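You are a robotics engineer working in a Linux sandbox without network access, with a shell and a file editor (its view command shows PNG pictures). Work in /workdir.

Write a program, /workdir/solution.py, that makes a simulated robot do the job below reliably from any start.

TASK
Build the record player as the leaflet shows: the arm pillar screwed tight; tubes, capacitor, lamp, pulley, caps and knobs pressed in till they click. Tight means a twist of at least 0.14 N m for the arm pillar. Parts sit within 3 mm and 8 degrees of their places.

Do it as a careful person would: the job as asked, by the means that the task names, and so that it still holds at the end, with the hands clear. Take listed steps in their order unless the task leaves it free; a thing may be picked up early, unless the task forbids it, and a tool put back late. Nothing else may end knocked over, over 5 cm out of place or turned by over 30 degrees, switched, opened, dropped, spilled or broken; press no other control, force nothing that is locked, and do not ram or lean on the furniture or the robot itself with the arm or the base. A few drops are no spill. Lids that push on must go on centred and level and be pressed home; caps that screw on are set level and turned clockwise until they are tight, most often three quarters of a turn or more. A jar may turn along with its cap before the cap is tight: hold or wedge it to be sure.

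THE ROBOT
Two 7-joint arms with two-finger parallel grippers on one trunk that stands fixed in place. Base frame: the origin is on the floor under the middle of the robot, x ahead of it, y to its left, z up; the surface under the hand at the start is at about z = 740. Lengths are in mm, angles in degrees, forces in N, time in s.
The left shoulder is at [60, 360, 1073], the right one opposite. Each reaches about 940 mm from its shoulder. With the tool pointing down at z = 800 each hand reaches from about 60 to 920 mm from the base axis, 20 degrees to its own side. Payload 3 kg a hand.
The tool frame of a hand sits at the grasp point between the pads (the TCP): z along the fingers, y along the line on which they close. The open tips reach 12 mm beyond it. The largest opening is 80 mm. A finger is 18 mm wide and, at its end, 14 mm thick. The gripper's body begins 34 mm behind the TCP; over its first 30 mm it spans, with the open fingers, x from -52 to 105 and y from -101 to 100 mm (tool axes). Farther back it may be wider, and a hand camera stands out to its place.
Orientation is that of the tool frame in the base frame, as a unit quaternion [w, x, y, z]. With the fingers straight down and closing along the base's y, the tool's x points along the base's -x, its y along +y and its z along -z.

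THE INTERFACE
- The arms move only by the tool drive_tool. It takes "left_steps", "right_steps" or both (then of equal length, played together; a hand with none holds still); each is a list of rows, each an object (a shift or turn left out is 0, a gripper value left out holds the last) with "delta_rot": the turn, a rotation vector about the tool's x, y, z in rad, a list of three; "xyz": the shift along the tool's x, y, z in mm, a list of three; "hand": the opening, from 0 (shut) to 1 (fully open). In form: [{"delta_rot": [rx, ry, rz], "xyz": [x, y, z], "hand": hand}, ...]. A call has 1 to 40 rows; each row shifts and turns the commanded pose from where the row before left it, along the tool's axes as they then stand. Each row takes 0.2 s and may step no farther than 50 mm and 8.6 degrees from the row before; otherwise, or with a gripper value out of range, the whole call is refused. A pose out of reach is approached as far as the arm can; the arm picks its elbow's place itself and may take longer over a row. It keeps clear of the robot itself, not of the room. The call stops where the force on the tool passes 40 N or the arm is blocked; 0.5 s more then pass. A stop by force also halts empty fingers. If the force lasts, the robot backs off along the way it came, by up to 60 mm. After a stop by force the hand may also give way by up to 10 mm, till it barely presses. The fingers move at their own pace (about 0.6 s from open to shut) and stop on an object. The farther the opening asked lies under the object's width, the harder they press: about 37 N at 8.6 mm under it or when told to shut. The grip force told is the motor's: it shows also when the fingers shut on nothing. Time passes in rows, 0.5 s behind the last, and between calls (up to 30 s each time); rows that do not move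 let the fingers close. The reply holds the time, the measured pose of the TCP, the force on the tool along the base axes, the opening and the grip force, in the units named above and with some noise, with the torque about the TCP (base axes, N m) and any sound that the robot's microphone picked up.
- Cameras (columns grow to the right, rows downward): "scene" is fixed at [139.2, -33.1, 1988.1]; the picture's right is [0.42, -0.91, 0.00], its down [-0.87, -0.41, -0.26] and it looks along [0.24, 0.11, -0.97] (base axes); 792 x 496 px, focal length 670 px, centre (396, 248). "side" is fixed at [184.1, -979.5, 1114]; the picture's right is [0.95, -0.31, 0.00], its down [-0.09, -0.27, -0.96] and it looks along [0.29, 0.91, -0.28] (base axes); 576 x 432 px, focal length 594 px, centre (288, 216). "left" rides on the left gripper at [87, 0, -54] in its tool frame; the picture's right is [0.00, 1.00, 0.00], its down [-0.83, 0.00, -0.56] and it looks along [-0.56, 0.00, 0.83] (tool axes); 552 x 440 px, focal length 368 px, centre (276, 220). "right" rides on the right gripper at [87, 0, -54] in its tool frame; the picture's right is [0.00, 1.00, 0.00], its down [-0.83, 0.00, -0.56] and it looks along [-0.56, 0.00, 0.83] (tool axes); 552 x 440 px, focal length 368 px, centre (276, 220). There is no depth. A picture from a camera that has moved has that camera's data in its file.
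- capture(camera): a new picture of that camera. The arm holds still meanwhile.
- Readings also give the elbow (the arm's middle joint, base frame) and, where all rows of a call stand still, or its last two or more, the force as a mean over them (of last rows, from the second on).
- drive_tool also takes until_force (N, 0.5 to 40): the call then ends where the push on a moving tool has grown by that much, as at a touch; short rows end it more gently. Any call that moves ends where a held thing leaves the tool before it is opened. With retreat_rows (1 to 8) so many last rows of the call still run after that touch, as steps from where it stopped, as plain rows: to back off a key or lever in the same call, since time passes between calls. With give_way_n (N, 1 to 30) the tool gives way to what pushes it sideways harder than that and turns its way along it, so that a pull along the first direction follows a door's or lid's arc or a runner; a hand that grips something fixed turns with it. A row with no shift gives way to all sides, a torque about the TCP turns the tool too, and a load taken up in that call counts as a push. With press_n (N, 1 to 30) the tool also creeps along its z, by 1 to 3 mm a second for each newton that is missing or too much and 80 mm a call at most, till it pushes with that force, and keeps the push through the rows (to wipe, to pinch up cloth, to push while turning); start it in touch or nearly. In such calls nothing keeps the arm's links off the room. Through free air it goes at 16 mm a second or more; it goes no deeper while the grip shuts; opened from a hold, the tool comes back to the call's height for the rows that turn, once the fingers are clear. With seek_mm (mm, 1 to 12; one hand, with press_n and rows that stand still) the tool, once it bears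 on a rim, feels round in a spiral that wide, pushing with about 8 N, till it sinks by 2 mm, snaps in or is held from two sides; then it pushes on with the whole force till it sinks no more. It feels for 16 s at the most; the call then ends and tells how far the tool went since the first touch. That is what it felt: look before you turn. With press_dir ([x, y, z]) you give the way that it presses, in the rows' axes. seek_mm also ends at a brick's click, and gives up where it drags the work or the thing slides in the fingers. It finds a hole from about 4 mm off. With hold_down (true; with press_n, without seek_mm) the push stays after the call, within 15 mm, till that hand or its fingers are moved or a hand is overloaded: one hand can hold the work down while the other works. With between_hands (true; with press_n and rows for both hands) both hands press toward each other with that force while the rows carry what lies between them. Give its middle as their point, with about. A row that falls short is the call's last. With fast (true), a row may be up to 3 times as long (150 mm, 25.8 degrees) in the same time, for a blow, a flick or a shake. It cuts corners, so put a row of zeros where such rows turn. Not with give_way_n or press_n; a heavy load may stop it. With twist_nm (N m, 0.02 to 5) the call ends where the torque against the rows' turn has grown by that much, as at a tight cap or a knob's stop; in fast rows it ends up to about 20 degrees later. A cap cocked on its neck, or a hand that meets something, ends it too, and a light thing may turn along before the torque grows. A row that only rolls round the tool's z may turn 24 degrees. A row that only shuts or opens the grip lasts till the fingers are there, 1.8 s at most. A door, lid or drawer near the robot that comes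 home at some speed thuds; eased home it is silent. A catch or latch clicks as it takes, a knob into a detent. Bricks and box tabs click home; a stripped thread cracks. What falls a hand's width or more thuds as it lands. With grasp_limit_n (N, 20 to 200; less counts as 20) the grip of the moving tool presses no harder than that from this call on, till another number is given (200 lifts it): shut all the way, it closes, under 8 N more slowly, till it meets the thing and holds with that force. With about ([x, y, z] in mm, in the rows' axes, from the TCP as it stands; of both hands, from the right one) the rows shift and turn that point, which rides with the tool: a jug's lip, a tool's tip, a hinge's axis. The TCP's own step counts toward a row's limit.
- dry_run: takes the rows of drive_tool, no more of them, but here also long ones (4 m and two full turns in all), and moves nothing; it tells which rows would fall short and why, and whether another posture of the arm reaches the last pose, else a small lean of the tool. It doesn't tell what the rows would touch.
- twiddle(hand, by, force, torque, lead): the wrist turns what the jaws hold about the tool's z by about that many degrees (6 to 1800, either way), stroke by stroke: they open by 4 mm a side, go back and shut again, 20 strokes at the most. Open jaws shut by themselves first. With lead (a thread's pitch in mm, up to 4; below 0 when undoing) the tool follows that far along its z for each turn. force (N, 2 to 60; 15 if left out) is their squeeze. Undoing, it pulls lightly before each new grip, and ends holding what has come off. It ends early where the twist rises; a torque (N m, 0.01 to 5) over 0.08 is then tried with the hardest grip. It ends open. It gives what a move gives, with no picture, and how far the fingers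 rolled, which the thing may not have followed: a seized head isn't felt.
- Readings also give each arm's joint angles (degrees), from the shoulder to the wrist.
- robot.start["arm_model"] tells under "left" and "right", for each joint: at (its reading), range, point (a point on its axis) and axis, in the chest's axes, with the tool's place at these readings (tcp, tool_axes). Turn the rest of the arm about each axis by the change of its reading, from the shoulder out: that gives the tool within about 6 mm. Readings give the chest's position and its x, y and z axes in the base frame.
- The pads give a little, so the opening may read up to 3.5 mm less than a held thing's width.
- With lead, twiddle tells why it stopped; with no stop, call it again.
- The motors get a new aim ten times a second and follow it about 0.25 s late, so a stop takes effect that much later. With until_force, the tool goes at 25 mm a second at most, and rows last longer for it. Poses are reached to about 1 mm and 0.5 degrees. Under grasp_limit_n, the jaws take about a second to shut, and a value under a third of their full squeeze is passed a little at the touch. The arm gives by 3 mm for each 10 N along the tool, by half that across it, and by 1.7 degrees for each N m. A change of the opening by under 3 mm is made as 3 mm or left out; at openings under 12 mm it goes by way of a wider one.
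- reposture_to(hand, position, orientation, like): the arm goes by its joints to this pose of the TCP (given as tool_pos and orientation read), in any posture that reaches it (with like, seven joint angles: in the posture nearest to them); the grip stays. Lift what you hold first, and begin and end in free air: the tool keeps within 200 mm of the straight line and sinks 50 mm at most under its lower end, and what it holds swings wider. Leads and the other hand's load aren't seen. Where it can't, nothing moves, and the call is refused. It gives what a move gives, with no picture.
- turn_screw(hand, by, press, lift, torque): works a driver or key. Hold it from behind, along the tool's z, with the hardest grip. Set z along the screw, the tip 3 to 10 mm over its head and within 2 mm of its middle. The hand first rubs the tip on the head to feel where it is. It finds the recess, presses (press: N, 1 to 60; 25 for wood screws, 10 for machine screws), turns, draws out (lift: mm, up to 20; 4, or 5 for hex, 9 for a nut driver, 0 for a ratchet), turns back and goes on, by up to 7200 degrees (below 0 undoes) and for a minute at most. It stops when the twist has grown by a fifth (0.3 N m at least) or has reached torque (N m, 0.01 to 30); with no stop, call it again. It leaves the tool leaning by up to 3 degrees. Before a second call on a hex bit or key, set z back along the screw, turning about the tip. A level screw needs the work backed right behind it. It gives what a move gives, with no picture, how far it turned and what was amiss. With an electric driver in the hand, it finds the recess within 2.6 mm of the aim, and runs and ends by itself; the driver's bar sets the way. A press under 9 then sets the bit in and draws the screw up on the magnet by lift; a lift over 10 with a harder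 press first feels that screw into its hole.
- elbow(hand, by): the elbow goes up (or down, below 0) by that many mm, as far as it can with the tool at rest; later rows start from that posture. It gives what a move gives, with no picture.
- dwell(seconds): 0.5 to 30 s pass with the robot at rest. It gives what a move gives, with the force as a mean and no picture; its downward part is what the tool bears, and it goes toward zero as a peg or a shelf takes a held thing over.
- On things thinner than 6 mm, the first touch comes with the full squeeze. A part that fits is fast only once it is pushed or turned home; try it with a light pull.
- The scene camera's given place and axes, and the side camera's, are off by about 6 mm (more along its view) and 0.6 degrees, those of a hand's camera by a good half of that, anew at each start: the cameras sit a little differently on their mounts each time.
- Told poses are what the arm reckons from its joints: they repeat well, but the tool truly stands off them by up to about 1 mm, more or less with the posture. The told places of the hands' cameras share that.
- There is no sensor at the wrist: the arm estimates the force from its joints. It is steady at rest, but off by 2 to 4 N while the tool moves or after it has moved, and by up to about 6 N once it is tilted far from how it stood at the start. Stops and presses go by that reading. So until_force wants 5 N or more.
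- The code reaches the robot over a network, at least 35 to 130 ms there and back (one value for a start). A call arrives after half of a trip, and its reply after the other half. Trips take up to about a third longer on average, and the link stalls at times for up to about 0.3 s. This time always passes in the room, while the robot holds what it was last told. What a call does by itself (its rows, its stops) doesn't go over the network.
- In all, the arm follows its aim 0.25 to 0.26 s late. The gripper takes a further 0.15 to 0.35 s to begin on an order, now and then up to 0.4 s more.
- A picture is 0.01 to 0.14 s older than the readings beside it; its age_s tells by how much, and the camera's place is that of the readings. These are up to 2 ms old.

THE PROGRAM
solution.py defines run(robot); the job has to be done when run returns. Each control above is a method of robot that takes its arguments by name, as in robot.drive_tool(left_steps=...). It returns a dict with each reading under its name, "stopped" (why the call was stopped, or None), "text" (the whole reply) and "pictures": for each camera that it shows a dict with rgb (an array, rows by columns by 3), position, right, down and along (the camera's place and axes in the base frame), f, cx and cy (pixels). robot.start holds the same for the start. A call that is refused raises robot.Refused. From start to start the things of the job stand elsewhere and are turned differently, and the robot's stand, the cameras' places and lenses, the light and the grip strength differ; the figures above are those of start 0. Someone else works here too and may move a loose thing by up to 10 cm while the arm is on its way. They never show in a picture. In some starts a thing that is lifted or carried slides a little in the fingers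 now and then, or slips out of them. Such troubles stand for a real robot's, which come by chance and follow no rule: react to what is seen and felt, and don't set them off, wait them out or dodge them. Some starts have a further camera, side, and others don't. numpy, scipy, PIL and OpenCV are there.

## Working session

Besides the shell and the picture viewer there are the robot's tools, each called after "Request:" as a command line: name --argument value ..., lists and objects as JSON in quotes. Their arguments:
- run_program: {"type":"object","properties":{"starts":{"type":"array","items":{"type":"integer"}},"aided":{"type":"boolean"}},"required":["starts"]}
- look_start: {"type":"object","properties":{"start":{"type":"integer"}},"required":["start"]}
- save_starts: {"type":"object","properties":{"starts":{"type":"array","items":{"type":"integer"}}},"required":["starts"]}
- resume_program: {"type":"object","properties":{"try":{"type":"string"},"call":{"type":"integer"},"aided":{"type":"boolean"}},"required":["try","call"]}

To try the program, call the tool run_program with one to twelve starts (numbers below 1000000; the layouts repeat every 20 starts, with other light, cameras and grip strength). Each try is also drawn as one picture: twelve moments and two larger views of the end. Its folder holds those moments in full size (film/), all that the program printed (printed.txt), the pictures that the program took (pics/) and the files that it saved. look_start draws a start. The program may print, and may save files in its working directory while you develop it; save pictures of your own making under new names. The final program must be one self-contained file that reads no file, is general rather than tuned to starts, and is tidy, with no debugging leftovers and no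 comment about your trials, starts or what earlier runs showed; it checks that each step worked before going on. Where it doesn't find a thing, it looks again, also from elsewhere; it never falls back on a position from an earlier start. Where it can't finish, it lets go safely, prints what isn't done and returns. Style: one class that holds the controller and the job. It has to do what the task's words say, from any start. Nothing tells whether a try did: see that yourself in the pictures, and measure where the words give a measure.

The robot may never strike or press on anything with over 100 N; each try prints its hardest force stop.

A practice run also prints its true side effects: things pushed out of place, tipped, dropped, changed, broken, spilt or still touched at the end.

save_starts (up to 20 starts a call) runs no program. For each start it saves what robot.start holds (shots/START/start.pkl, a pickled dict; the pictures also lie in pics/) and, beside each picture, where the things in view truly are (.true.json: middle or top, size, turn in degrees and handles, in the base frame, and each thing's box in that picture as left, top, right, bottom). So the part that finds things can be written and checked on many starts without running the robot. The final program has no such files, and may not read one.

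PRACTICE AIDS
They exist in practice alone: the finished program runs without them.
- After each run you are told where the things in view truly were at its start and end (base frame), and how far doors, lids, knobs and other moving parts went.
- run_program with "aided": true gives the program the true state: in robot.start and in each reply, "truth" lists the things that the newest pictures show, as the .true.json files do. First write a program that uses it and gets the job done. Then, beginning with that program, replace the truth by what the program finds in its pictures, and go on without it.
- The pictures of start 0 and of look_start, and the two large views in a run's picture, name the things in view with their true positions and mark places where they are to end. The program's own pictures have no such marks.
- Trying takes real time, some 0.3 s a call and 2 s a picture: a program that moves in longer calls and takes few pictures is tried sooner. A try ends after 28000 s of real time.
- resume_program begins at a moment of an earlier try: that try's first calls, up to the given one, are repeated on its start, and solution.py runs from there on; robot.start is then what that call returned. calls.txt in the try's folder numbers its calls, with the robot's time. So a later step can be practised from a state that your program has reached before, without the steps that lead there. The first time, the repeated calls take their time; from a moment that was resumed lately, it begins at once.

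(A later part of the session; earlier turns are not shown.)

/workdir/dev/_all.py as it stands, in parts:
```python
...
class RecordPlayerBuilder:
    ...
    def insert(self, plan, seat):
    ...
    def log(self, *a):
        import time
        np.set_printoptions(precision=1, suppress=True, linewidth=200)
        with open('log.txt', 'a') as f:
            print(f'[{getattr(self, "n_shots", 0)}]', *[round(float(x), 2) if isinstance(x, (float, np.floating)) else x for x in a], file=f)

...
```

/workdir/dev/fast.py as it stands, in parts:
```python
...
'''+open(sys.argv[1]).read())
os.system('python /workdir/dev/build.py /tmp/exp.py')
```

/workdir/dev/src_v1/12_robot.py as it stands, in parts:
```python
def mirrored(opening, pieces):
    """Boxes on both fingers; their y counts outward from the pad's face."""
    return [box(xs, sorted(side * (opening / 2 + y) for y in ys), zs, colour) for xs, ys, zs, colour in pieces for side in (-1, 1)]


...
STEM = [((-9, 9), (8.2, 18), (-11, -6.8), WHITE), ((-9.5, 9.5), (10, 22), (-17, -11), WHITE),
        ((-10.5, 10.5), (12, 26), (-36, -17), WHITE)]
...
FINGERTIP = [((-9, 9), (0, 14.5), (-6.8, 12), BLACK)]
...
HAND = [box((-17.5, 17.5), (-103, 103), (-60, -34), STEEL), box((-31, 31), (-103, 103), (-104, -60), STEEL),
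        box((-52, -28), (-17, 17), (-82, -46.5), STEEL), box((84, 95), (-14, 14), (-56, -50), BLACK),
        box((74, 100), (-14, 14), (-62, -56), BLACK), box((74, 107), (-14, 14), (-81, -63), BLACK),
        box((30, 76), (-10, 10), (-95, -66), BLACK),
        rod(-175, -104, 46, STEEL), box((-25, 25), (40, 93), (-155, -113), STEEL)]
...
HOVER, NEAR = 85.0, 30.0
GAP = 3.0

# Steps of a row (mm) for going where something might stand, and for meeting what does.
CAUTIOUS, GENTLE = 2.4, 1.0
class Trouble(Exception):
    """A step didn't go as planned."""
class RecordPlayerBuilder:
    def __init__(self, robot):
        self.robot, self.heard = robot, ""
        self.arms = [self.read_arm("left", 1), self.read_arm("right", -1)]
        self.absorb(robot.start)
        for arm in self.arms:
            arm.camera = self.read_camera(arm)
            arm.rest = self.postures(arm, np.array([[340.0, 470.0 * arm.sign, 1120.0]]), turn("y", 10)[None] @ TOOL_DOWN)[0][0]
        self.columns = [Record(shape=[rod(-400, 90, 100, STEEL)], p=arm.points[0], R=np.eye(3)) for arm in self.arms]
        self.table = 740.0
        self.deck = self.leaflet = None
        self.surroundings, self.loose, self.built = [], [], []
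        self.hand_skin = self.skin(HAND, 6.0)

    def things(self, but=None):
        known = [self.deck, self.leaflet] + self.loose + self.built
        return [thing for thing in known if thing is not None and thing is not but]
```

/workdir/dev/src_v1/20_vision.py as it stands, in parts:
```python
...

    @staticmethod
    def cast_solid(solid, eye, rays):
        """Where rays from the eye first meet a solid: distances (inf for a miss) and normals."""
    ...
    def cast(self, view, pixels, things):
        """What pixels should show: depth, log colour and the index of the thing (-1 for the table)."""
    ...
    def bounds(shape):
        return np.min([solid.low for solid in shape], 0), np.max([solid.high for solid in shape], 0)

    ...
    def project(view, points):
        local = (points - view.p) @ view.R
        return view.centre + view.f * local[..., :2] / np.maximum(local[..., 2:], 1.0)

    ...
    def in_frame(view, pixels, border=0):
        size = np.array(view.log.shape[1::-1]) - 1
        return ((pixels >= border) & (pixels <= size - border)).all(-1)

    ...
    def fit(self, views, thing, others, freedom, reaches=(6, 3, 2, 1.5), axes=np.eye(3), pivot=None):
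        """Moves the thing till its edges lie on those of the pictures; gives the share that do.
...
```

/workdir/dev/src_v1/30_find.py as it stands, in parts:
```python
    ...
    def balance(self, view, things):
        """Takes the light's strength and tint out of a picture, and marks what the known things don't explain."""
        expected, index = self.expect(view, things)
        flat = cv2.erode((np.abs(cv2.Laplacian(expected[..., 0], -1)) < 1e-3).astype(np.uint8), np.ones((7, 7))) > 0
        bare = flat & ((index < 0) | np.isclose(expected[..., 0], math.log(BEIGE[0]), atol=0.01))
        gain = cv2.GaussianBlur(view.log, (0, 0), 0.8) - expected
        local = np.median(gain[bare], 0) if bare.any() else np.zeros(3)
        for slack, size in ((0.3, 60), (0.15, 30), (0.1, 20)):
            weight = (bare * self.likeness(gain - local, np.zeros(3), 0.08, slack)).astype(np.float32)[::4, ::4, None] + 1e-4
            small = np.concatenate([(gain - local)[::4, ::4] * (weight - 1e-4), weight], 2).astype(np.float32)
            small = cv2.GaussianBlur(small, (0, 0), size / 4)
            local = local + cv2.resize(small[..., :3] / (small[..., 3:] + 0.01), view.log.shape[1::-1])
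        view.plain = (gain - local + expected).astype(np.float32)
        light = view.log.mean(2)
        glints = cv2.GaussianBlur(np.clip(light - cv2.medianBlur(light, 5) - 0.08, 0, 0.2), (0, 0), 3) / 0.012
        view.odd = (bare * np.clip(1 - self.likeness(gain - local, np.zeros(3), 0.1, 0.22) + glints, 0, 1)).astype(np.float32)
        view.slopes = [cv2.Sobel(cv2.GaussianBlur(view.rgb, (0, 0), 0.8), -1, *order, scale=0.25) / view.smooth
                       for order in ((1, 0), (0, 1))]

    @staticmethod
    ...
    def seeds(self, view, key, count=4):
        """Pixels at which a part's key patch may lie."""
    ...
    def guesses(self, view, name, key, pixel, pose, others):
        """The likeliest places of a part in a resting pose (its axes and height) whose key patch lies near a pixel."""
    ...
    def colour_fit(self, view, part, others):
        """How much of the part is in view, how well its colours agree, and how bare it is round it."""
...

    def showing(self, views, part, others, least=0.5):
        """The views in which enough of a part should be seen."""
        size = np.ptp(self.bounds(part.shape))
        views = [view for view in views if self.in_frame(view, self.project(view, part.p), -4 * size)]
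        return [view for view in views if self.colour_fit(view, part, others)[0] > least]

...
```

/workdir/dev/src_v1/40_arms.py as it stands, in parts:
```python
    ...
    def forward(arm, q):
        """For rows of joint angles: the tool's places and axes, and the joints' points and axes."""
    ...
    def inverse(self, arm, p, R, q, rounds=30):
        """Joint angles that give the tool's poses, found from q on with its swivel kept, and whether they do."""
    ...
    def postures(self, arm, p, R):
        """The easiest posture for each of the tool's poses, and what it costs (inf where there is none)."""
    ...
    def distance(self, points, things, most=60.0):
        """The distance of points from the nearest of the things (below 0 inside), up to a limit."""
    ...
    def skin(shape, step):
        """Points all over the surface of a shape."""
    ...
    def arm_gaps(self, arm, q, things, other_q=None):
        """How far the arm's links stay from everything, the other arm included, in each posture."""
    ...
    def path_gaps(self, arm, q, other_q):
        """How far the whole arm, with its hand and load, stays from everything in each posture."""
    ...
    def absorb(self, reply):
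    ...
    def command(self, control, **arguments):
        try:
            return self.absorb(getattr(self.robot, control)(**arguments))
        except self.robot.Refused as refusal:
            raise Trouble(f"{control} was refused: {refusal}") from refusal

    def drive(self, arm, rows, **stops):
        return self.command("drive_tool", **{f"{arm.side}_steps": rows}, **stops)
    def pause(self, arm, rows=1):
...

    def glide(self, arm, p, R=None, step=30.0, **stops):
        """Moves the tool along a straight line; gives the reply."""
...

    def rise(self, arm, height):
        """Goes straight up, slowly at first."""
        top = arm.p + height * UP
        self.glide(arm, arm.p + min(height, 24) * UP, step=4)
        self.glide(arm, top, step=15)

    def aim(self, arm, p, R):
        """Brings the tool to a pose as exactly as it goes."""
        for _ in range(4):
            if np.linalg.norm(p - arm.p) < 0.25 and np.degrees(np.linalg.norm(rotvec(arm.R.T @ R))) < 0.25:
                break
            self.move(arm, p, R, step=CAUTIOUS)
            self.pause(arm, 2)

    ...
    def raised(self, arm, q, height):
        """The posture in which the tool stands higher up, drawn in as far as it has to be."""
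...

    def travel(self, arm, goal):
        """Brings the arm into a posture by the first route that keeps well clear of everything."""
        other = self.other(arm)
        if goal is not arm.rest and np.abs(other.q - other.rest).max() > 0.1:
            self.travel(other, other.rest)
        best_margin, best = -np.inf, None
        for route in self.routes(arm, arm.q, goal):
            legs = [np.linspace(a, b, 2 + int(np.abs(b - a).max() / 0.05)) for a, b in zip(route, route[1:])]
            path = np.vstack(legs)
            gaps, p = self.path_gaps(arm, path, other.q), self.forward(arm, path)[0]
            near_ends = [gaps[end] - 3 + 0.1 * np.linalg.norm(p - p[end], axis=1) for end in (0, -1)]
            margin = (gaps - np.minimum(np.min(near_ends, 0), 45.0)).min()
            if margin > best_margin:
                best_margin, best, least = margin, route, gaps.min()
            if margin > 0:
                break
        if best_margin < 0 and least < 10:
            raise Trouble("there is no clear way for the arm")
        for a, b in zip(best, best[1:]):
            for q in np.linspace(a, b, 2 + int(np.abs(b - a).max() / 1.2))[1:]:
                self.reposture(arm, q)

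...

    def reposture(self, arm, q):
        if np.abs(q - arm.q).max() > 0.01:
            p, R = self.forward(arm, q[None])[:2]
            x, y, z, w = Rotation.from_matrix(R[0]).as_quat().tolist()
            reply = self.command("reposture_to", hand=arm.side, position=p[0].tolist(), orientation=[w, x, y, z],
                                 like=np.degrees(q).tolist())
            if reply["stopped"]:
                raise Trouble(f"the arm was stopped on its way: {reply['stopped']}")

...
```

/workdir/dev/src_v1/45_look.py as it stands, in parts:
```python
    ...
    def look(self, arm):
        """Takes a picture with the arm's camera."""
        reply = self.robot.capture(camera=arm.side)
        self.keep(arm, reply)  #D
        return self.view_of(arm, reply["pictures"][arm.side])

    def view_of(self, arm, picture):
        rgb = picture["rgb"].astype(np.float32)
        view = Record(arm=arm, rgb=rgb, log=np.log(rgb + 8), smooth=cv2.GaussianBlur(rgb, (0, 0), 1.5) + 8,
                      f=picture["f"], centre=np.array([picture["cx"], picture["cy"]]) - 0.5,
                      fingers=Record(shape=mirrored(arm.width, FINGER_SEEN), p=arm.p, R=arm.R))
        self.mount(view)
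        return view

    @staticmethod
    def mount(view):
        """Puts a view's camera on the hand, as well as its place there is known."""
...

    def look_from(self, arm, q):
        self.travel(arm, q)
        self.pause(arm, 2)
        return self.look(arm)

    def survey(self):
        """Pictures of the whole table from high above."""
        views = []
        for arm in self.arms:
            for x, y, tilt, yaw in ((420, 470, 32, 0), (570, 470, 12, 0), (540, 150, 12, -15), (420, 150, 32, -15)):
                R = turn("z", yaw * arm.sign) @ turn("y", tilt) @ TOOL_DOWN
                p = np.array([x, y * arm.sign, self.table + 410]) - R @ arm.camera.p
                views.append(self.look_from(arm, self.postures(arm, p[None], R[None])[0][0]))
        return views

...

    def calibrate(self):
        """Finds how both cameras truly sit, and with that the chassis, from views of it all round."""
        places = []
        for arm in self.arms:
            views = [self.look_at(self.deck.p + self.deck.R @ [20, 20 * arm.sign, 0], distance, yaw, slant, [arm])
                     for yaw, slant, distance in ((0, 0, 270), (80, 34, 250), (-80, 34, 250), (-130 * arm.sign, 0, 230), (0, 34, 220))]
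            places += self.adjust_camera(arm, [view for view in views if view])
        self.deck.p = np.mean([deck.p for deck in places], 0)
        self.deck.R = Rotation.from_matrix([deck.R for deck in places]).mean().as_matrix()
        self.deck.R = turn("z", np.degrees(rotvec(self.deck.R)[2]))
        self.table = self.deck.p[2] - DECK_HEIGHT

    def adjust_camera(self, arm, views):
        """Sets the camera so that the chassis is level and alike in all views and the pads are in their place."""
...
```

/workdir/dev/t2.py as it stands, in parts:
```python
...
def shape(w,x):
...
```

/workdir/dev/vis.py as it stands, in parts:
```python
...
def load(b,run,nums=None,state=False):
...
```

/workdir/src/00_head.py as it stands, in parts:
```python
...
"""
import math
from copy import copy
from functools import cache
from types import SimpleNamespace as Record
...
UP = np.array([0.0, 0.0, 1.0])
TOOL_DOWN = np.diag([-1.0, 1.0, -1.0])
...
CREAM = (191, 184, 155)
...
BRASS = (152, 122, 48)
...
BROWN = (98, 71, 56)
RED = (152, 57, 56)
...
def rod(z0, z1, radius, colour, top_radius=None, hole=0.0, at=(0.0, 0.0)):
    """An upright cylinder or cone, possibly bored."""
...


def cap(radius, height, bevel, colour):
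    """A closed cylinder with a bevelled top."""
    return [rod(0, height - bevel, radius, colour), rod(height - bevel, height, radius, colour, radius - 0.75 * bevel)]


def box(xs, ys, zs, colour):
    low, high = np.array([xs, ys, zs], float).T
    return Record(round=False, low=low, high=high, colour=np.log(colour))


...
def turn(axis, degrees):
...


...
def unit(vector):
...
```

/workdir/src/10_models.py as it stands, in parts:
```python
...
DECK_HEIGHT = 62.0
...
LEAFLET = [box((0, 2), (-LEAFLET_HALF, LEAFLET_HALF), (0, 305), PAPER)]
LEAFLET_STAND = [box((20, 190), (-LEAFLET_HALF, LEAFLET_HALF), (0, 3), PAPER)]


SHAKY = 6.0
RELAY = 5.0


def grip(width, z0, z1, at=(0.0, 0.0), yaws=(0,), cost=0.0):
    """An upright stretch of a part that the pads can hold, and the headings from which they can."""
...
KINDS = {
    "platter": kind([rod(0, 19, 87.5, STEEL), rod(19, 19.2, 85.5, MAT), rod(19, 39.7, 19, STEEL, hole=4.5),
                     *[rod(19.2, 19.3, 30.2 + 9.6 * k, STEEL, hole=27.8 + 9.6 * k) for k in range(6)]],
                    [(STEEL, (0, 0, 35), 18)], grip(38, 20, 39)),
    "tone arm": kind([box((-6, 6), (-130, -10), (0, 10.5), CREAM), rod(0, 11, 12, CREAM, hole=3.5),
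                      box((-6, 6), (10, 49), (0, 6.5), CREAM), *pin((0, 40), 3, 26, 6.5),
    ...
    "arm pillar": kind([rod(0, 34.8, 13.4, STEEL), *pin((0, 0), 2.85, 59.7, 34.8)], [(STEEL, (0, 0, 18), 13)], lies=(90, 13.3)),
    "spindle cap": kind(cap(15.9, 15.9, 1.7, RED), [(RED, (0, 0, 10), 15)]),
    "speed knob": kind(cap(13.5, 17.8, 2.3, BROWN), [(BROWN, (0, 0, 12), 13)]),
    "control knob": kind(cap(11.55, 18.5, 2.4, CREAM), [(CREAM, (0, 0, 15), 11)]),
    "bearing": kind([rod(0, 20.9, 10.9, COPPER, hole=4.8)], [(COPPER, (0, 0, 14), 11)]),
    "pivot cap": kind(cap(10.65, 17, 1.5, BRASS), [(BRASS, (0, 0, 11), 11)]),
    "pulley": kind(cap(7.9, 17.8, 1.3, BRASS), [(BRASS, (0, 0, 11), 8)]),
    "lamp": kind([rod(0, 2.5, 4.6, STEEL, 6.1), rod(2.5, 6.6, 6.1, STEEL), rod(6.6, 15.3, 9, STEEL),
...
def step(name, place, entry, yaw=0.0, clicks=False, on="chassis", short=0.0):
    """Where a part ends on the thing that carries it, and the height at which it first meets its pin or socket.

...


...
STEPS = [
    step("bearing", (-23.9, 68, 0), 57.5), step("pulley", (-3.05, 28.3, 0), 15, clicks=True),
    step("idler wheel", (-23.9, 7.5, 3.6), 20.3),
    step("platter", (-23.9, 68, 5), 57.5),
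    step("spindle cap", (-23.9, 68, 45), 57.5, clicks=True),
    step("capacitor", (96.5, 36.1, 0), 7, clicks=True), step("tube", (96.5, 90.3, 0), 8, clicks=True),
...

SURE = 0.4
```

View /workdir/view/a.png

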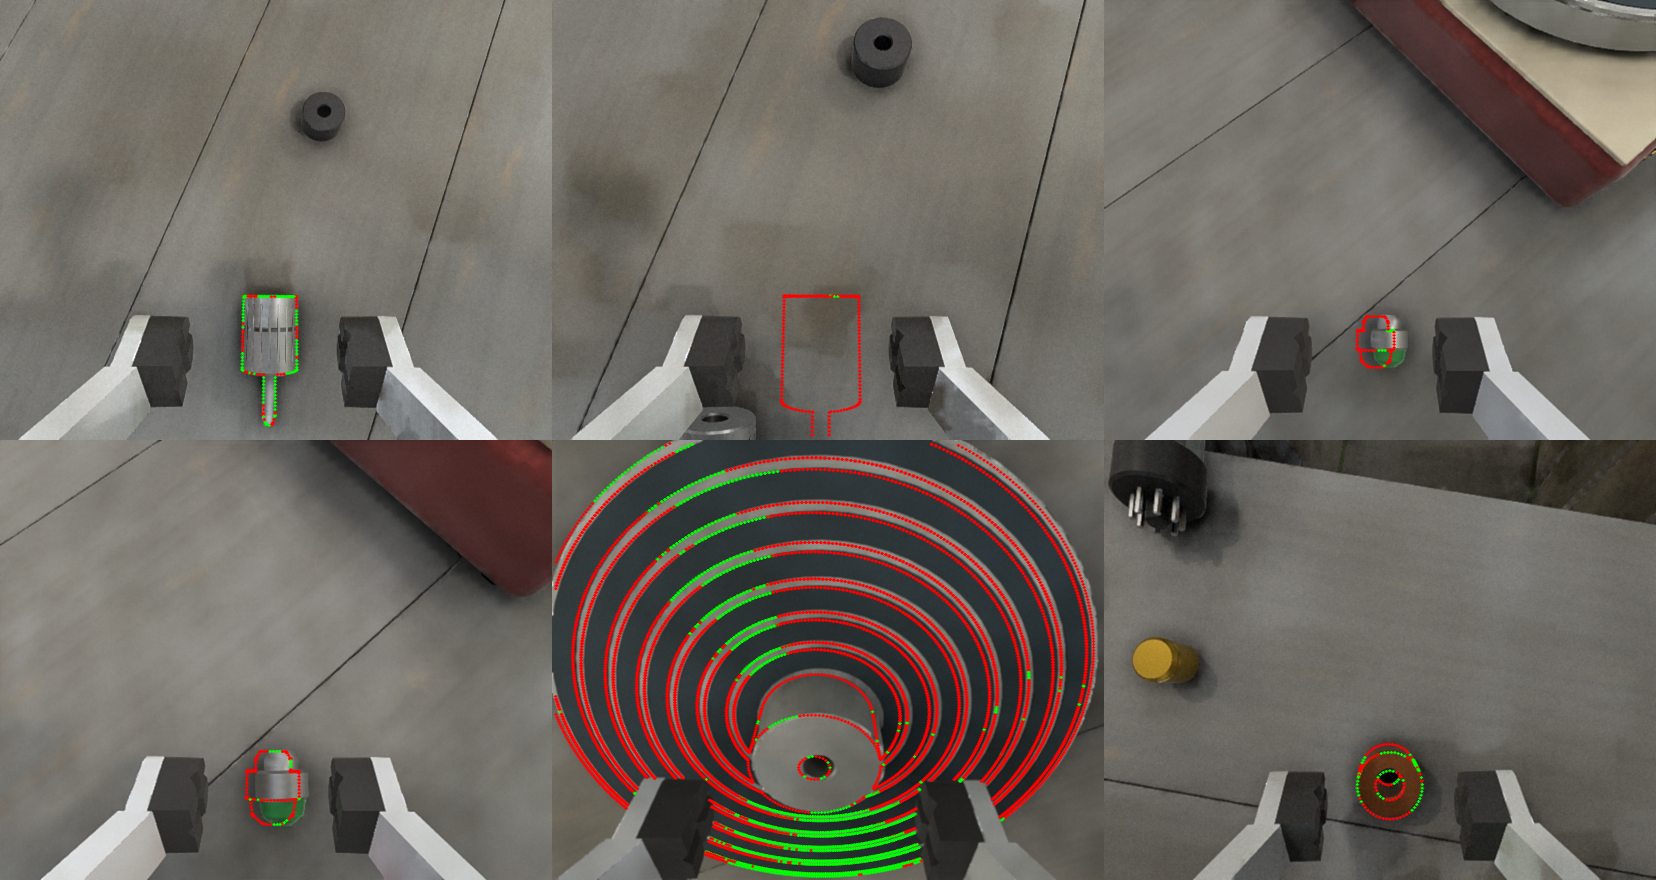

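```bash
cd /workdir && python - <<'E'
def sub(p,old,new,count=1):
    s=open(p).read(); assert s.count(old)>=1,(p,old); open(p,'w').write(s.replace(old,new) if count==0 else s.replace(old,new,count))
def cut(p,a,b,new):
    s=open(p).read(); i=s.index(a); j=s.index(b,i) if b else len(s); open(p,'w').write(s[:i]+new+s[j:])
open('dev/edit.py','w').write('''def sub(p,old,new):
    p='/workdir/src/'+p; s=open(p).read(); assert s.count(old)==1,(p,old,s.count(old)); open(p,'w').write(s.replace(old,new))
def cut(p,a,b,new):
    p='/workdir/src/'+p; s=open(p).read(); i=s.index(a); j=s.index(b,i+1) if b else len(s); open(p,'w').write(s[:i]+new+s[j:])
''')
E
cat > /tmp/ed.py <<'E'
import sys; sys.path.insert(0,'/workdir/dev')
from edit import *
sub('00_head.py','import math\n','import math\nfrom collections import Counter\n')
cut('00_head.py','def cap(','def box(','''def cap(radius, height, bevel, bore, colour):
    """A cylinder with a bevelled top, bored from below."""
    return [rod(0, height - bevel, radius, colour, hole=bore), rod(height - bevel, height, radius, colour, radius - 0.75 * bevel)]


''')
for a,b in (('1.7, RED','1.7, 4.6, RED'),('2.3, BROWN','2.3, 3.6, BROWN'),('2.4, CREAM','2.4, 3.6, CREAM'),('1.5, BRASS','1.5, 3.5, BRASS'),('1.3, BRASS','1.3, 3.1, BRASS')): sub('10_models.py',a,b)
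cut('00_head.py','LEAFLET_STAND',None,'')
sub('10_models.py','''

SHAKY = 6.0
RELAY = 5.0
''','''
# Costs by which grasps are chosen: of one that only does for shifting a part, and of laying a part down on the way.
SHAKY, RELAY = 6.0, 5.0
''')
cut('10_models.py','SURE = 0.4',None,'''# How well a picture has to agree with a part to find it there, and to go on believing in it.
SURE, DOUBTFUL = 0.4, 0.32
''')
sub('12_robot.py','''        self.surroundings, self.loose, self.built = [], [], []
''','''        self.surroundings, self.loose, self.built = [], [], []
        self.attempt, self.failures = None, []
''')

# ---- finding
sub('20_vision.py','''    @staticmethod
    def rays(view''','''    def middle(self, part):
        return part.p + part.R @ np.mean(self.bounds(part.shape), 0)

    @staticmethod
    def rays(view''')
sub('30_find.py','''        view.slopes = [cv2.Sobel(cv2.GaussianBlur(view.rgb, (0, 0), 0.8), -1, *order, scale=0.25) / view.smooth
                       for order in ((1, 0), (0, 1))]
''','')
sub('45_look.py','''        self.mount(view)
        return view
''','''        view.slopes = [cv2.Sobel(cv2.GaussianBlur(rgb, (0, 0), 0.8), -1, *order, scale=0.25) / view.smooth
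                       for order in ((1, 0), (0, 1))]
        self.mount(view)
        return view
''')
cut('30_find.py','    def showing(',None,'''    def showing(self, views, part, others, least):
        """The views in which at least this share of a part should be seen."""
        size = np.ptp(self.bounds(part.shape))
        views = [view for view in views if self.in_frame(view, self.project(view, part.p), -4 * size)]
        return [view for view in views if self.colour_fit(view, part, others)[0] > least]

    def judge(self, views, part, others, reaches=(4, 3, 2), freedom=(4, 4, 0, 0, 0, 8), least=0.5):
        """Fits a part to the pictures that show it; notes the share of its edges that fit, and how sure it is."""
        views, part.share, part.sure = self.showing(views, part, others, least), 0.0, 0.0
        if views:
            part.share = self.fit(views, part, others, freedom, reaches)
            _, colours, bare = np.mean([self.colour_fit(view, part, others) for view in views], 0)
            part.terms = part.share, colours, bare, len(views)  #D
            part.sure = part.share * math.sqrt(colours * bare)
        return part

    def polish(self, views, part, others, least=0.5):
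        """Tries poses near that of a resting part, and the part turned end for end; gives the surest."""
        middle, aside = KINDS[part.name].keys[0][1], unit(np.cross(UP, part.R[:, 2] + 0.1 * part.R[:, 1]))
        nudges = [(0, 0, 0), (0, 3, 0), (0, -3, 0), (0, 0, 3), (0, 0, -3)]
        if abs(part.R[2, 2]) < 0.9:
            nudges += [(5, 2, 0), (-5, 2, 0), (5, -2, 0), (-5, -2, 0), (180, 0, 0), (180, 0, 4), (180, 0, -4)]
        tries = []
        for yaw, sideways, lengthways in nudges:
            new = copy(part)
            new.R = turn("z", yaw) @ part.R
            new.p = part.p + ((part.R - new.R) @ middle) * [1, 1, 0] + sideways * aside + lengthways * np.cross(aside, UP)
            tries.append(self.judge(views, new, others, (4, 3, 2, 2), least=least))
        return max(tries, key=lambda new: new.sure)

    @cache
    def resting_poses(self, name):
        """The ways in which a part can rest on a level top, the usual one first: its axes and its origin's height."""
        model = KINDS[name]
        points, (tilt, height) = self.skin(model.shape, 2.0), model.lies or (0, 0.0)
        poses = [(turn("y", tilt), height)]
        for heading in range(0, 360 // model.symmetry if model.symmetry else 1, 90):
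            ways = turn("y", np.arange(181.0)[:, None]) @ turn("z", heading)
            heights = -(ways[:, 2] @ points.T).min(1)
            middles = heights + ways[:, 2] @ points.mean(0)
            for k in np.flatnonzero((middles == ndimage.minimum_filter(middles, 31, mode="mirror")) & (middles < 40)):
                if all(ways[k, 2] @ R[2] < 0.95 for R, _ in poses):
                    poses.append((ways[k], heights[k]))
        return poses

    def levels(self, view, pixel, others):
        """The heights of the tops on which something that shows at this pixel may lie."""
        ray = self.rays(view, pixel[None])[0]
        for top in [self.table] + [thing.p[2] + thing.shape[0].high[2] for thing in others if thing.name in ("chassis", "platter")]:
            point = view.p + ray * (top + 10 - view.p[2]) / min(ray[2], -0.1)
            above, below = self.distance(np.array([point, point - 10 * UP]), others)
            if above > 0 and (top == self.table or below < 1) and self.within_reach(point):
                yield top

    def candidates(self, views, name, poses, others):
        """The places at which the pictures may show a part of this kind in one of the poses, the surest first."""
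        found = []
        for view in views:
            for key, pixel in [(key, pixel) for key in KINDS[name].keys for pixel in self.seeds(view, key)]:
                for pose in [(R, top + height) for top in self.levels(view, pixel, others) for R, height in poses]:
                    for part in self.guesses(view, name, key, pixel, pose, others):
                        if not any(self.alike(part, old) for old in found):
                            found.append(self.judge(views, part, others))
        best = []
        for part in sorted(found, key=lambda part: -part.sure):
            rivals = [other for other in best if other.R[2] @ part.R[2] > 0.95]
            if len(best) < 3 + len(poses) and part.sure > SURE / 2 and not self.overlap(part, rivals):
                best.append(self.polish(views, part, others))
        for part in best:
            part.sure *= 1.0 if part.R[2] @ poses[0][0][2] > 0.95 else 0.92
        return sorted(best, key=lambda part: -part.sure)

    @staticmethod
    def alike(one, other):
        """Whether two poses of a part come to nearly the same."""
        symmetry, cosines = KINDS[one.name].symmetry, (one.R * other.R).sum(0)
        around = abs(cosines[0]) if symmetry == 2 else cosines[0] if symmetry else 1.0
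        return np.linalg.norm(one.p - other.p) < 2.5 and min(around, cosines[2]) > 0.99

    def within_reach(self, point):
        return point[0] > 180 and self.distance(point[None], self.surroundings)[0] > 0

    def overlap(self, part, others):
        """Whether the part would share its room with one of the others."""
        core = np.array([np.mean(self.bounds([solid]), 0) for solid in part.shape]) @ part.R.T + part.p
        return bool(others) and self.distance(core, others).min() < 0.5

    def missing(self):
        """The names of the parts that aren't accounted for."""
        known = self.things() + [arm.load for arm in self.arms if arm.load]
        return Counter(step.name for step in STEPS) - Counter(thing.name for thing in known)

    def forget(self, part):
        self.loose = [other for other in self.loose if other is not part]

    def take_stock(self, views, fallen=True):
        """Forgets the loose parts that the pictures don't bear out, and looks in them for all that are missing."""
        for view in views:
            self.balance(view, self.things())
        for part in self.loose:
            others = self.things(but=part)
            if self.showing(views, part, others, 0.8):
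                seen = self.judge(views, copy(part), others)
                if seen.sure < SURE and seen.share < 0.75:
                    self.log('refuted', part.name, part.p, seen.sure, seen.share)  #D
                    self.forget(part)
        known, found = self.things(), []
        for view in views if self.missing() else ():
            self.balance(view, known)
        for name in self.missing():
            found += self.candidates(views, name, self.resting_poses(name)[:None if fallen else 1], known)
        for part in sorted(found, key=lambda part: -part.sure):
            if part.name in self.missing() and part.sure > DOUBTFUL and not self.overlap(part, self.things()):
                self.loose.append(part)
                self.log('found', part.name, part.p, part.R[2], part.sure)  #D
        self.log('stock', len(views), 'missing', list(self.missing()))  #D
''')

# ---- looking
sub('45_look.py','''        """Takes a picture with the arm's camera."""
''','''        """Takes a picture with the arm's camera, once the arm has come to rest."""
        self.pause(arm, 2)
''')
sub('45_look.py','''        self.travel(arm, q)
        self.pause(arm, 2)
''','''        self.travel(arm, q)
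''')
cut('45_look.py','    def survey(','    def calibrate(','''    def survey(self, shift=0):
        """Pictures of the whole table from high above; with a shift, from other places."""
        views = []
        for arm in self.arms:
            for x, y, tilt, yaw in ((420, 470, 32, 0), (570, 470, 12, 0), (540, 150, 12, -15), (420, 150, 32, -15)):
                R = turn("z", (yaw + shift / 3) * arm.sign) @ turn("y", tilt) @ TOOL_DOWN
                p = np.array([x, (y - shift) * arm.sign, self.table + 410]) - R @ arm.camera.p
                views.append(self.look_from(arm, self.postures(arm, p[None], R[None])[0][0]))
        return views

    def look_at(self, target, distance, yaw=None, slant=0.0, arms=None):
        """Pictures of a point (one, or none if it can't be had) from the nearest clear pose to the wished one.

        yaw is the heading of the camera's view, slant how far it looks ahead instead of straight down.
        """
        grid = np.stack(np.meshgrid(np.arange(-180, 180, 20.0), [-10, 0, 12, 24, 34, 46], [1, 1.3]), -1).reshape(-1, 3)
        R = turn("z", grid[:, :1]) @ turn("y", 34 - grid[:, 1:2]) @ TOOL_DOWN
        wish = np.abs(grid[:, 1] - slant) / 20 + 3 * (grid[:, 2] - 1)
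        if yaw is not None:
            wish += np.abs((grid[:, 0] - yaw + 180) % 360 - 180) / 25
        found = []
        for arm in arms or self.arms:
            eyes = target - distance * grid[:, 2:] * (R @ arm.camera.R[:, 2])
            q, cost = self.postures(arm, eyes - R @ arm.camera.p, R)
            cost += wish + np.abs(q - arm.q).max(1) / 6 + np.linalg.norm(eyes - arm.p, axis=1) / 500
            found += [(cost[k], arm, q[k], eyes[k]) for k in np.flatnonzero(np.isfinite(cost))]
        for _, arm, q, eye in sorted(found, key=lambda item: item[0]):
            sight = np.linspace(eye, target, 40)[:-5]
            if self.distance(sight, self.things()).min() > 5 and self.path_gaps(arm, q[None], self.other(arm).rest)[0] > 30:
                return [self.look_from(arm, q)]
        return []

    def look_twice(self, target, distance, slant):
        """Pictures of a point from two sides."""
        views = self.look_at(target, distance, None, slant)
        for first in list(views):
            yaw = math.degrees(math.atan2(-first.R[0, 0], -first.R[1, 0]) * -1)
            views += self.look_at(target, distance, yaw - math.copysign(90, yaw), slant, [first.arm])
        return views

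    def scan(self, yaw=0.0, slant=0.0):
        """Pictures of the chassis and of the table all round it, near enough to tell the parts apart."""
        spots = [(170, 490), (0, 490), (-170, 490), (-170, 260), (0, 260), (170, 260), (170, 80), (-190, 80)]
        spots = [(x, y, -DECK_HEIGHT) for x, y in spots] + [(0, 80, DECK_HEIGHT)] * bool(self.loose or self.built)
        return [view for arm in self.arms for spot in np.multiply(spots, [1, arm.sign, 1])
                for view in self.look_at(self.deck.p + self.deck.R @ spot, 280, yaw * arm.sign, slant, [arm])]

''')
sub('45_look.py','yaw = math.degrees(math.atan2(-first.R[0, 0], -first.R[1, 0]) * -1)','yaw = math.degrees(math.atan2(first.R[1, 2], first.R[0, 2]))')
cut('45_look.py','    def calibrate(','        self.deck.p = np.mean','''    def calibrate(self):
        """Finds how both cameras truly sit, and with that the chassis, from views of it all round."""
        places = []
        for arm in self.arms:
            target = self.deck.p + self.deck.R @ [20, 20 * arm.sign, 0]
            sides = ((0, 0, 270), (80, 34, 250), (-80, 34, 250), (-130 * arm.sign, 0, 230), (0, 34, 220))
            views = [view for yaw, slant, distance in sides for view in self.look_at(target, distance, yaw, slant, [arm])]
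            places += self.adjust_camera(arm, views)
''')

# ---- moving
sub('40_arms.py','''        try:
            return self.absorb(getattr(self.robot, control)(**arguments))
        except self.robot.Refused as refusal:
            raise Trouble(f"{control} was refused: {refusal}") from refusal
''','''        """Calls one of the robot's controls, and makes sure that the hands still hold what they held."""
        try:
            reply = self.absorb(getattr(self.robot, control)(**arguments))
        except self.robot.Refused as refusal:
            raise Trouble(f"{control} was refused: {refusal}") from refusal
        self.watch(control, arguments, reply)  #D
        for arm in self.arms:
            if arm.load and arm.width < 0.55 * arm.load.width:
                name, arm.load = arm.load.name, None
                raise Trouble(f"the {name} slipped out of the fingers")
        return reply
''')
cut('40_arms.py','    def rise(','    def aim(','''    def rise(self, arm, height):
        """Goes straight up, slowly at first."""
        start = arm.p
        self.glide(arm, start + min(height, 24) * UP, step=4)
        if arm.p[2] < start[2] + 10 or self.glide(arm, start + height * UP, step=15)["stopped"] and arm.p[2] < start[2] + height / 2:
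            raise Trouble("the hand is held back on its way up")

''')
cut('40_arms.py','        best_margin, best = -np.inf','    def reposture(','''        best, most = None, -np.inf
        for route in self.routes(arm, arm.q, goal):
            path = np.vstack([np.linspace(a, b, 2 + int(np.abs(b - a).max() / 0.05)) for a, b in zip(route, route[1:])])
            gaps, p = self.path_gaps(arm, path, other.q), self.forward(arm, path)[0]
            near_ends = [gaps[end] - 3 + 0.1 * np.linalg.norm(p - p[end], axis=1) for end in (0, -1)]
            margin = (gaps - np.minimum(np.min(near_ends, 0), 45.0)).min()
            if margin > most and (gaps > np.minimum(np.min(near_ends, 0), 12.0)).all():
                best, most = route, margin
            if most > 0:
                break
        if best is None:
            raise Trouble("there is no clear way for the arm")
        for a, b in zip(best, best[1:]):
            for q in np.linspace(a, b, 2 + int(np.abs(b - a).max() / 1.2))[1:]:
                self.reposture(arm, q)

    def routes(self, arm, start, goal):
        """Lists of postures to go through, the lowest and most direct first."""
        yield [start, goal]
        for height in self.table + np.array([180.0, 250.0, 340.0]):
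            up, over = self.raised(arm, start, height), self.raised(arm, goal, height)
            yield from ([start, up, goal], [start, over, goal], [start, up, over, goal])
        for roll in (up[6], over[6]):
            yield [start, up, np.r_[arm.rest[:6], roll], over, goal]
        for share, detour in zip(np.tile([0.2, 0.5, 0.8], 15), np.random.default_rng(0).normal(0, 0.35, (45, 7))):
            via = start + share * (goal - start) + detour
            if np.isfinite(self.strain(arm, via[None])[0]):
                yield [start, via, goal]

''')
E
python /tmp/ed.py && cat > src/50_plan.py <<'E'

    # ------------------------------------------------------------------ choosing grasps

    @cache
    def holds(self, name, from_below=False):
        """The ways to hold a kind of part, in groups of one orientation: the tool's poses in its frame."""
        model, groups = KINDS[name], []
        body = Record(shape=HAND, p=np.zeros(3), R=np.eye(3))
        surface = self.skin(model.shape[:3] if name == "platter" else model.shape, 3.0)
        pitches = range(95, 270, 5) if from_below else range(-10, 21, 5) if name == "platter" else range(-90, 91, 5)
        for grip in model.grips:
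            fingers = Record(shape=mirrored(grip.width, FINGERTIP + STEM), p=np.zeros(3), R=np.eye(3))
            line = grip.at + np.outer(np.arange(grip.z0 + 0.25, grip.z1, 0.5), UP)
            heights = np.arange(grip.z0, grip.z1 + 9, 1.0 if grip.z1 - grip.z0 < 22 else 2.5) - 8 * from_below
            shifts = np.stack(np.meshgrid([0.0, -2.5, 2.5, -5.0, 5.0, -7.0, 7.0], 0.0, heights), -1).reshape(-1, 3)
            places = grip.at + shifts @ turn("z", grip.yaw).T
            near = surface[np.linalg.norm(surface[:, :2] - grip.at[:2], axis=1) < 45]
            for pitch in pitches:
                R = turn("z", grip.yaw) @ turn("y", pitch) @ TOOL_DOWN
                local = (line - places[:, None]) @ R
                touch = (np.abs(local[..., 0]) < 8) & (local[..., 2] > -6) & (local[..., 2] < 11)
                length = touch.sum(1) / 2
                middle = (local * touch[..., None]).sum(1) / np.maximum(touch.sum(1), 1)[:, None]
                cost = grip.cost + 5 * np.exp(-(length - 4) / 2.5) + ((middle - [0, 0, 3]) ** 2).sum(1) / 40
                cost += np.abs(shifts[:, 0]) / 10 + places[:, 2] / 60 + min(abs(pitch - 4), 90) / 30
                good = np.flatnonzero(length >= 4)
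                own = (near - places[good, None]) @ R
                good = good[(self.distance(own, [body], 5.0).min(1) > 4) & (self.distance(own, [fingers], 1.0).min(1) > -0.7)]
                if len(good):
                    groups.append(Record(R=R, p=places[good], cost=cost[good], width=grip.width, firm=grip.cost < SHAKY))
        return sorted(groups, key=lambda group: group.cost.min())

    def rough_holds(self, part):
        """Holds askew or by the ends, which do for shifting a round part that lies on its side."""
        surface, groups = self.skin(part.shape, 2.0), []
        length, across = np.ptp(surface[:, 2]), np.ptp(surface[:, 0])
        for skew in range(15, 360, 15):
            R = turn("x", skew) @ turn("y", -90) @ TOOL_DOWN
            if length > 1.6 * across and 30 < min(skew % 180, -skew % 180) < 90:
                continue
            middle = np.mean(self.bounds(part.shape), 0)
            local = (surface - middle) @ R
            between = local[np.abs(local[:, 0]) < 11, 1]
            places = middle + R[:, 1] * (between.min() + between.max()) / 2 - np.outer(np.arange(0.0, 8.0), R[:, 2])
            cost = SHAKY + 3 * abs(math.sin(math.radians(2 * skew))) + np.arange(8) / 4
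            if np.ptp(between) + 2 * GAP <= 80:
                groups.append(Record(R=R, p=places, cost=cost, width=np.ptp(between), firm=False))
        return groups

    @staticmethod
    def ways(part):
        """The orientations that come to the same for a resting part; on a free spot any heading will do."""
        symmetry, anyhow = KINDS[part.name].symmetry, getattr(part, "anyhow", False)
        headings = turn("z", np.arange(0, 360, 10.0)[:, None])
        if not symmetry and abs(part.R[2, 2]) > 0.9:
            return part.R @ headings
        if symmetry:
            ways = part.R @ turn("z", np.arange(0, 360, 360 / symmetry)[:, None])
        else:
            level = unit(np.cross(UP, part.R[:, 2]))
            rolls = np.add.outer([0, 180], [0] if anyhow else [0, -6, 6, -12, 12, -18, 18]).reshape(-1, 1)
            ways = np.column_stack([np.cross(level, part.R[:, 2]), level, part.R[:, 2]]) @ turn("z", rolls)
        return (headings[::2, None] @ ways).reshape(-1, 3, 3) if anyhow else ways

    def relief(self, middle, things, half=260):
        """The height of everything round a point, a cell to the mm, widened by each of the margins."""
        eye = Record(p=np.r_[middle[:2], 1e5], R=np.diag([1.0, -1.0, -1.0]), f=1e5 - self.table, centre=np.full(2, half))
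        pixels = np.stack(np.meshgrid(*[np.arange(2 * half + 1.0)] * 2), -1).reshape(-1, 2)
        depth = self.cast(eye, pixels, things)[0]
        heights = (eye.p[2] + depth * self.rays(eye, pixels)[:, 2]).reshape(2 * half + 1, -1).astype(np.float32)
        widened = {}
        for margin in (1, 2, 3, 5, 8, 12):
            disc = np.hypot(*np.mgrid[-margin:margin + 1, -margin:margin + 1]) <= margin + 0.5
            widened[margin] = cv2.dilate(heights, disc.astype(np.uint8))
        return Record(middle=middle, half=half, heights=widened, top=heights.max())

    @staticmethod
    def headroom(relief, margin, points):
        """How far the lowest of each set of points stays above the widened relief."""
        column = np.clip(points[..., 0] - relief.middle[0] + relief.half + 0.5, 0, 2 * relief.half).astype(int)
        row = np.clip(relief.middle[1] - points[..., 1] + relief.half + 0.5, 0, 2 * relief.half).astype(int)
        return (points[..., 2] - relief.heights[margin][row, column]).min(-1)

    @cache
    def finger_skin(self, opening):
        return self.skin(mirrored(opening, FINGERTIP + STEM), 4.5)

    def crowding(self, relief, p, R, opening):
        """What it costs to bring the hand straight down to each of these places (inf where it would touch)."""
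        cost = np.zeros(len(p))
        groups = [(self.hand_skin[::17], HAND_ROOM[:1]), (self.finger_skin(opening), FINGER_ROOM), (self.hand_skin, HAND_ROOM)]
        for points, levels in groups:
            points = points @ R.T
            points = points[points[:, 2] < relief.top + 12 - p[:, 2].min()]
            left = np.flatnonzero(np.isfinite(cost))
            if len(points) and len(left):
                placed = (p[left, None] + points).astype(np.float32)
                for margin, room, price in levels:
                    cost[left[self.headroom(relief, margin, placed) < room]] += price
        return cost

    def stations(self, part, relief, hold, unseen):
        """For each way round of a resting part and each place of a hold: the cost of having the hand there."""
        costs = []
        for R in self.ways(part):
            p, tool = part.p + hold.p @ R.T, R @ hold.R
            cost = np.full(len(p), np.inf)
            if tool[2, 2] < -0.1 and abs(tool[2, 1]) < 0.35:
                cost = self.crowding(relief, p, tool, hold.width + 2 * GAP) + 10 * abs(tool[2, 1])
                if unseen and np.isfinite(cost).any():
                    eye = p + tool @ self.arms[0].camera.p + NEAR * UP
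                    sight = eye[:, None] + np.linspace(0, 0.85, 25)[:, None] * (p - eye)[:, None]
                    cost += unseen * (self.headroom(relief, 2, sight) < 5)
            costs.append(cost)
        return np.array(costs)

    def plan(self, ends, holds, others, worst=np.inf, arms=None):
        """The cheapest way for one hand to hold a part in each of these poses in turn, or None."""
        reliefs, best = [self.relief(end.p, others) for end in ends], None
        for hold in map(copy, holds):
            costs = []
            for end, relief in zip(ends, reliefs):
                hopeful = hold.cost + sum(cost.min(0) for cost in costs) < worst
                hold.p, hold.cost, costs = hold.p[hopeful], hold.cost[hopeful], [cost[:, hopeful] for cost in costs]
                if hopeful.any():
                    costs.append(self.stations(end, relief, hold, 2.0 * (end is not ends[-1])))
            if len(hold.p) and (hold.cost + sum(cost.min(0) for cost in costs)).min() < worst:
                for arm in arms or self.arms:
                    found = self.best_postures(arm, hold, ends, costs, others)
                    if found and found.cost < worst:
                        best, worst = found, found.cost
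        if best:
            best.gaps = [self.widest_gap(best, end.p, way, relief) for end, way, relief in zip(ends, best.ways, reliefs)]
        return best

    def best_postures(self, arm, hold, ends, costs, others):
        """Adds the arm's part to the costs of a hold's stations, and picks the cheapest of them."""
        place, chosen = np.argmin(hold.cost + sum(cost.min(0) for cost in costs)), []
        for end, cost in zip(ends, costs):
            ways = self.ways(end)
            free = np.flatnonzero(np.isfinite(cost).any(1))
            p, R = end.p + ways[free] @ hold.p[place], ways[free] @ hold.R
            q, strain = self.postures(arm, p, R)
            above, reached = self.inverse(arm, p + HOVER * UP, R, q, 10)
            gaps = np.minimum(self.arm_gaps(arm, q, others), self.arm_gaps(arm, above, others))
            strain += self.strain(arm, above) / 2 + np.where(reached & (gaps > 8), 3 * np.exp(-np.abs(gaps) / 15), np.inf)
            total = cost[free] + (strain + self.blame(arm, p, R))[:, None]
            chosen.append((total.min(0), ways[free][total.argmin(0)]))
        total = hold.cost + sum(cost for cost, _ in chosen)
        place = total.argmin()
        if not np.isfinite(total[place]):
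            return None
        return Record(arm=arm, cost=total[place], p=hold.p[place], R=hold.R, width=hold.width, firm=hold.firm,
                      ends=ends, ways=[ways[place] for _, ways in chosen])

    def blame(self, arm, p, R):
        """The further cost of poses of the tool like those in which something has gone wrong."""
        return 3.0 * sum((np.linalg.norm(p - failure.p, axis=1) < 25) & ((R * failure.R).sum((1, 2)) > 2.85)
                         for failure in self.failures if failure.arm is arm)

    def widest_gap(self, plan, place, way, relief):
        """The most room beside each pad that brings the fingers no nearer to anything than is safe."""
        gaps = [min(gap, (80 - plan.width) / 2) for gap in (8.0, 6.0, 4.5, GAP)]
        costs = [self.crowding(relief, (place + way @ plan.p)[None], way @ plan.R, plan.width + 2 * gap)[0] for gap in gaps]
        return next(gap for gap, cost in zip(gaps, costs) if cost <= costs[-1] + 0.35)

    def free_spots(self, part, near, others):
        """Open places on the table beside the chassis, the handiest first."""
        grid = np.stack(np.meshgrid(np.arange(-120, 121, 20), np.r_[-520:-279:20, 280:521:20], -DECK_HEIGHT), -1).reshape(-1, 3)
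        spots = self.deck.p + grid @ self.deck.R.T
        room = self.distance(spots + 10 * UP, others, 200.0) - np.ptp(self.bounds(part.shape), axis=0).max() / 2
        merit = np.minimum(room, 100) - np.linalg.norm(spots - near, axis=1) / 20 - np.linalg.norm(grid - [-30, 0, 0], axis=1) / 30
        chosen = []
        for spot in spots[room > 0][np.argsort(-merit[room > 0])]:
            if len(chosen) < 5 and all(np.linalg.norm(spot - other) > 100 for other in chosen):
                chosen.append(spot)
        return chosen

    def rests(self, part, near, others, poses):
        """The part in each of the resting poses on each free spot."""
        spots = self.free_spots(part, near, others)
        return [Record(name=part.name, shape=part.shape, p=spot + height * UP, R=R, anyhow=True, step=None)
                for R, height in poses for spot in spots]

    def plan_shift(self, part, rest, others, worst=np.inf):
        """A plan to bring a part to a free spot, by whatever hold."""
        holds = self.holds(part.name, part.R[2, 2] < -0.5)
        if not KINDS[part.name].symmetry and max(abs(part.R[2, 2]), abs(rest.R[2, 2])) < 0.9:
            holds = holds + self.rough_holds(part)
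        return self.plan([part, rest], holds, others, worst)

    def plan_move(self, part, step):
        """A plan to the seat if there is a good one, else to a spot on the table from which it will go better."""
        others, goal = self.things(but=part), self.seat(step)
        goal.p = goal.p + step.short * UP
        firm = [hold for hold in self.holds(part.name) if hold.firm]
        best = self.plan([part, goal], firm, others)
        worst = best.cost - RELAY if best else np.inf
        poses = [pose for pose in self.resting_poses(part.name) if -0.5 < pose[0][2, 2] > part.R[2, 2] - 0.2]
        for rest in self.rests(part, part.p, others, poses[:1] if best else poses) if worst > 4 else ():
            second = self.plan([rest, goal], firm, others, worst)
            if second:
                rest.R, rest.anyhow = second.ways[0], False
            if second or not best and rest.R[2, 2] > part.R[2, 2] + 0.5:
                first = self.plan_shift(part, rest, others, worst - second.cost + SHAKY if second else np.inf)
                if first:
                    first.then = second  #D
                    first.cost += RELAY + (second.cost if second else RELAY)
                    return first
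        return best

    def plan_clearing(self, part):
        """A plan to take away the nearest loose neighbour of a part that the hand can't get at."""
        gaps = [(self.distance(self.middle(part)[None], [other], 200.0)[0], other) for other in self.loose if other is not part]
        for gap, other in sorted(gaps, key=lambda item: item[0]):
            others = self.things(but=other)
            for rest in self.rests(other, other.p, others, self.resting_poses(other.name)[:1]) if gap < 130 else ():
                plan = np.linalg.norm(rest.p - part.p) > 170 and self.plan_shift(other, rest, others)
                if plan:
                    return plan
        return None

    def seat(self, step):
        """The pose in which a step's part is to end."""
        base = next(thing for thing in [self.deck] + self.built if thing.name == step.on)
        return Record(name=step.name, shape=KINDS[step.name].shape, p=base.p + base.R @ step.place,
                      R=base.R @ turn("z", step.yaw), base=base, step=step)
E
cat > /tmp/ed.py <<'E'
import sys; sys.path.insert(0,'/workdir/dev')
from edit import *
sub('12_robot.py','''# Steps of a row''','''# The cost of passing anything with less than a margin beside and a height above it: margin, height, cost.
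FINGER_ROOM = [(1, 0.7, np.inf), (2, 0.7, 2.5), (3, 1.2, 0.8), (5, 0.7, 0.6), (8, 0.7, 0.3)]
HAND_ROOM = [(2, 2.0, np.inf), (3, 3.0, 1.5), (5, 5.0, 1.0), (8, 8.0, 0.6), (12, 12.0, 0.3)]

# Steps of a row''')
E
python /tmp/ed.py
```

```text
Traceback (most recent call last):
  File "/tmp/ed.py", line 11, in <module>
    cut('00_head.py','LEAFLET_STAND',None,'')
    ~~~^^^^^^^^^^^^^^^^^^^^^^^^^^^^^^^^^^^^^^
  File "/workdir/dev/edit.py", line 4, in cut
    p='/workdir/src/'+p; s=open(p).read(); i=s.index(a); j=s.index(b,i+1) if b else len(s); open(p,'w').write(s[:i]+new+s[j:])
                                             ~~~~~~~^^^
ValueError: substring not found
```

```bash
cd /workdir && ls -t /tmp/bash_jobs.$UID | head -3; for d in $(ls -t /tmp/bash_jobs.$UID | head -3); do ls -la /tmp/bash_jobs.$UID/$d; done; grep -l "plan_clearing" -r /tmp 2>/dev/null | head; grep -n "LEAFLET_STAND\|^SHAKY\|^RELAY\|^def cap\|^def box" src/*.py
```

```text
d4ff42da6305
total 20
drwx------ 2 agent agent 4096 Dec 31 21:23 .
drwx------ 3 agent agent 4096 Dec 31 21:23 ..
-rw-r--r-- 1 agent agent    5 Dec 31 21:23 pid
-rw-r--r-- 1 agent agent    0 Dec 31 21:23 stderr
-rw-r--r-- 1 agent agent   13 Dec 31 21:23 stdout
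-rw-r--r-- 1 agent agent  312 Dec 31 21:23 waiter
src/00_head.py:54:def cap(radius, height, bevel, bore, colour):
src/00_head.py:59:def box(xs, ys, zs, colour):
src/10_models.py:25:LEAFLET_STAND = [box((20, 190), (-LEAFLET_HALF, LEAFLET_HALF), (0, 3), PAPER)]
src/10_models.py:28:SHAKY = 6.0
src/10_models.py:29:RELAY = 5.0
```

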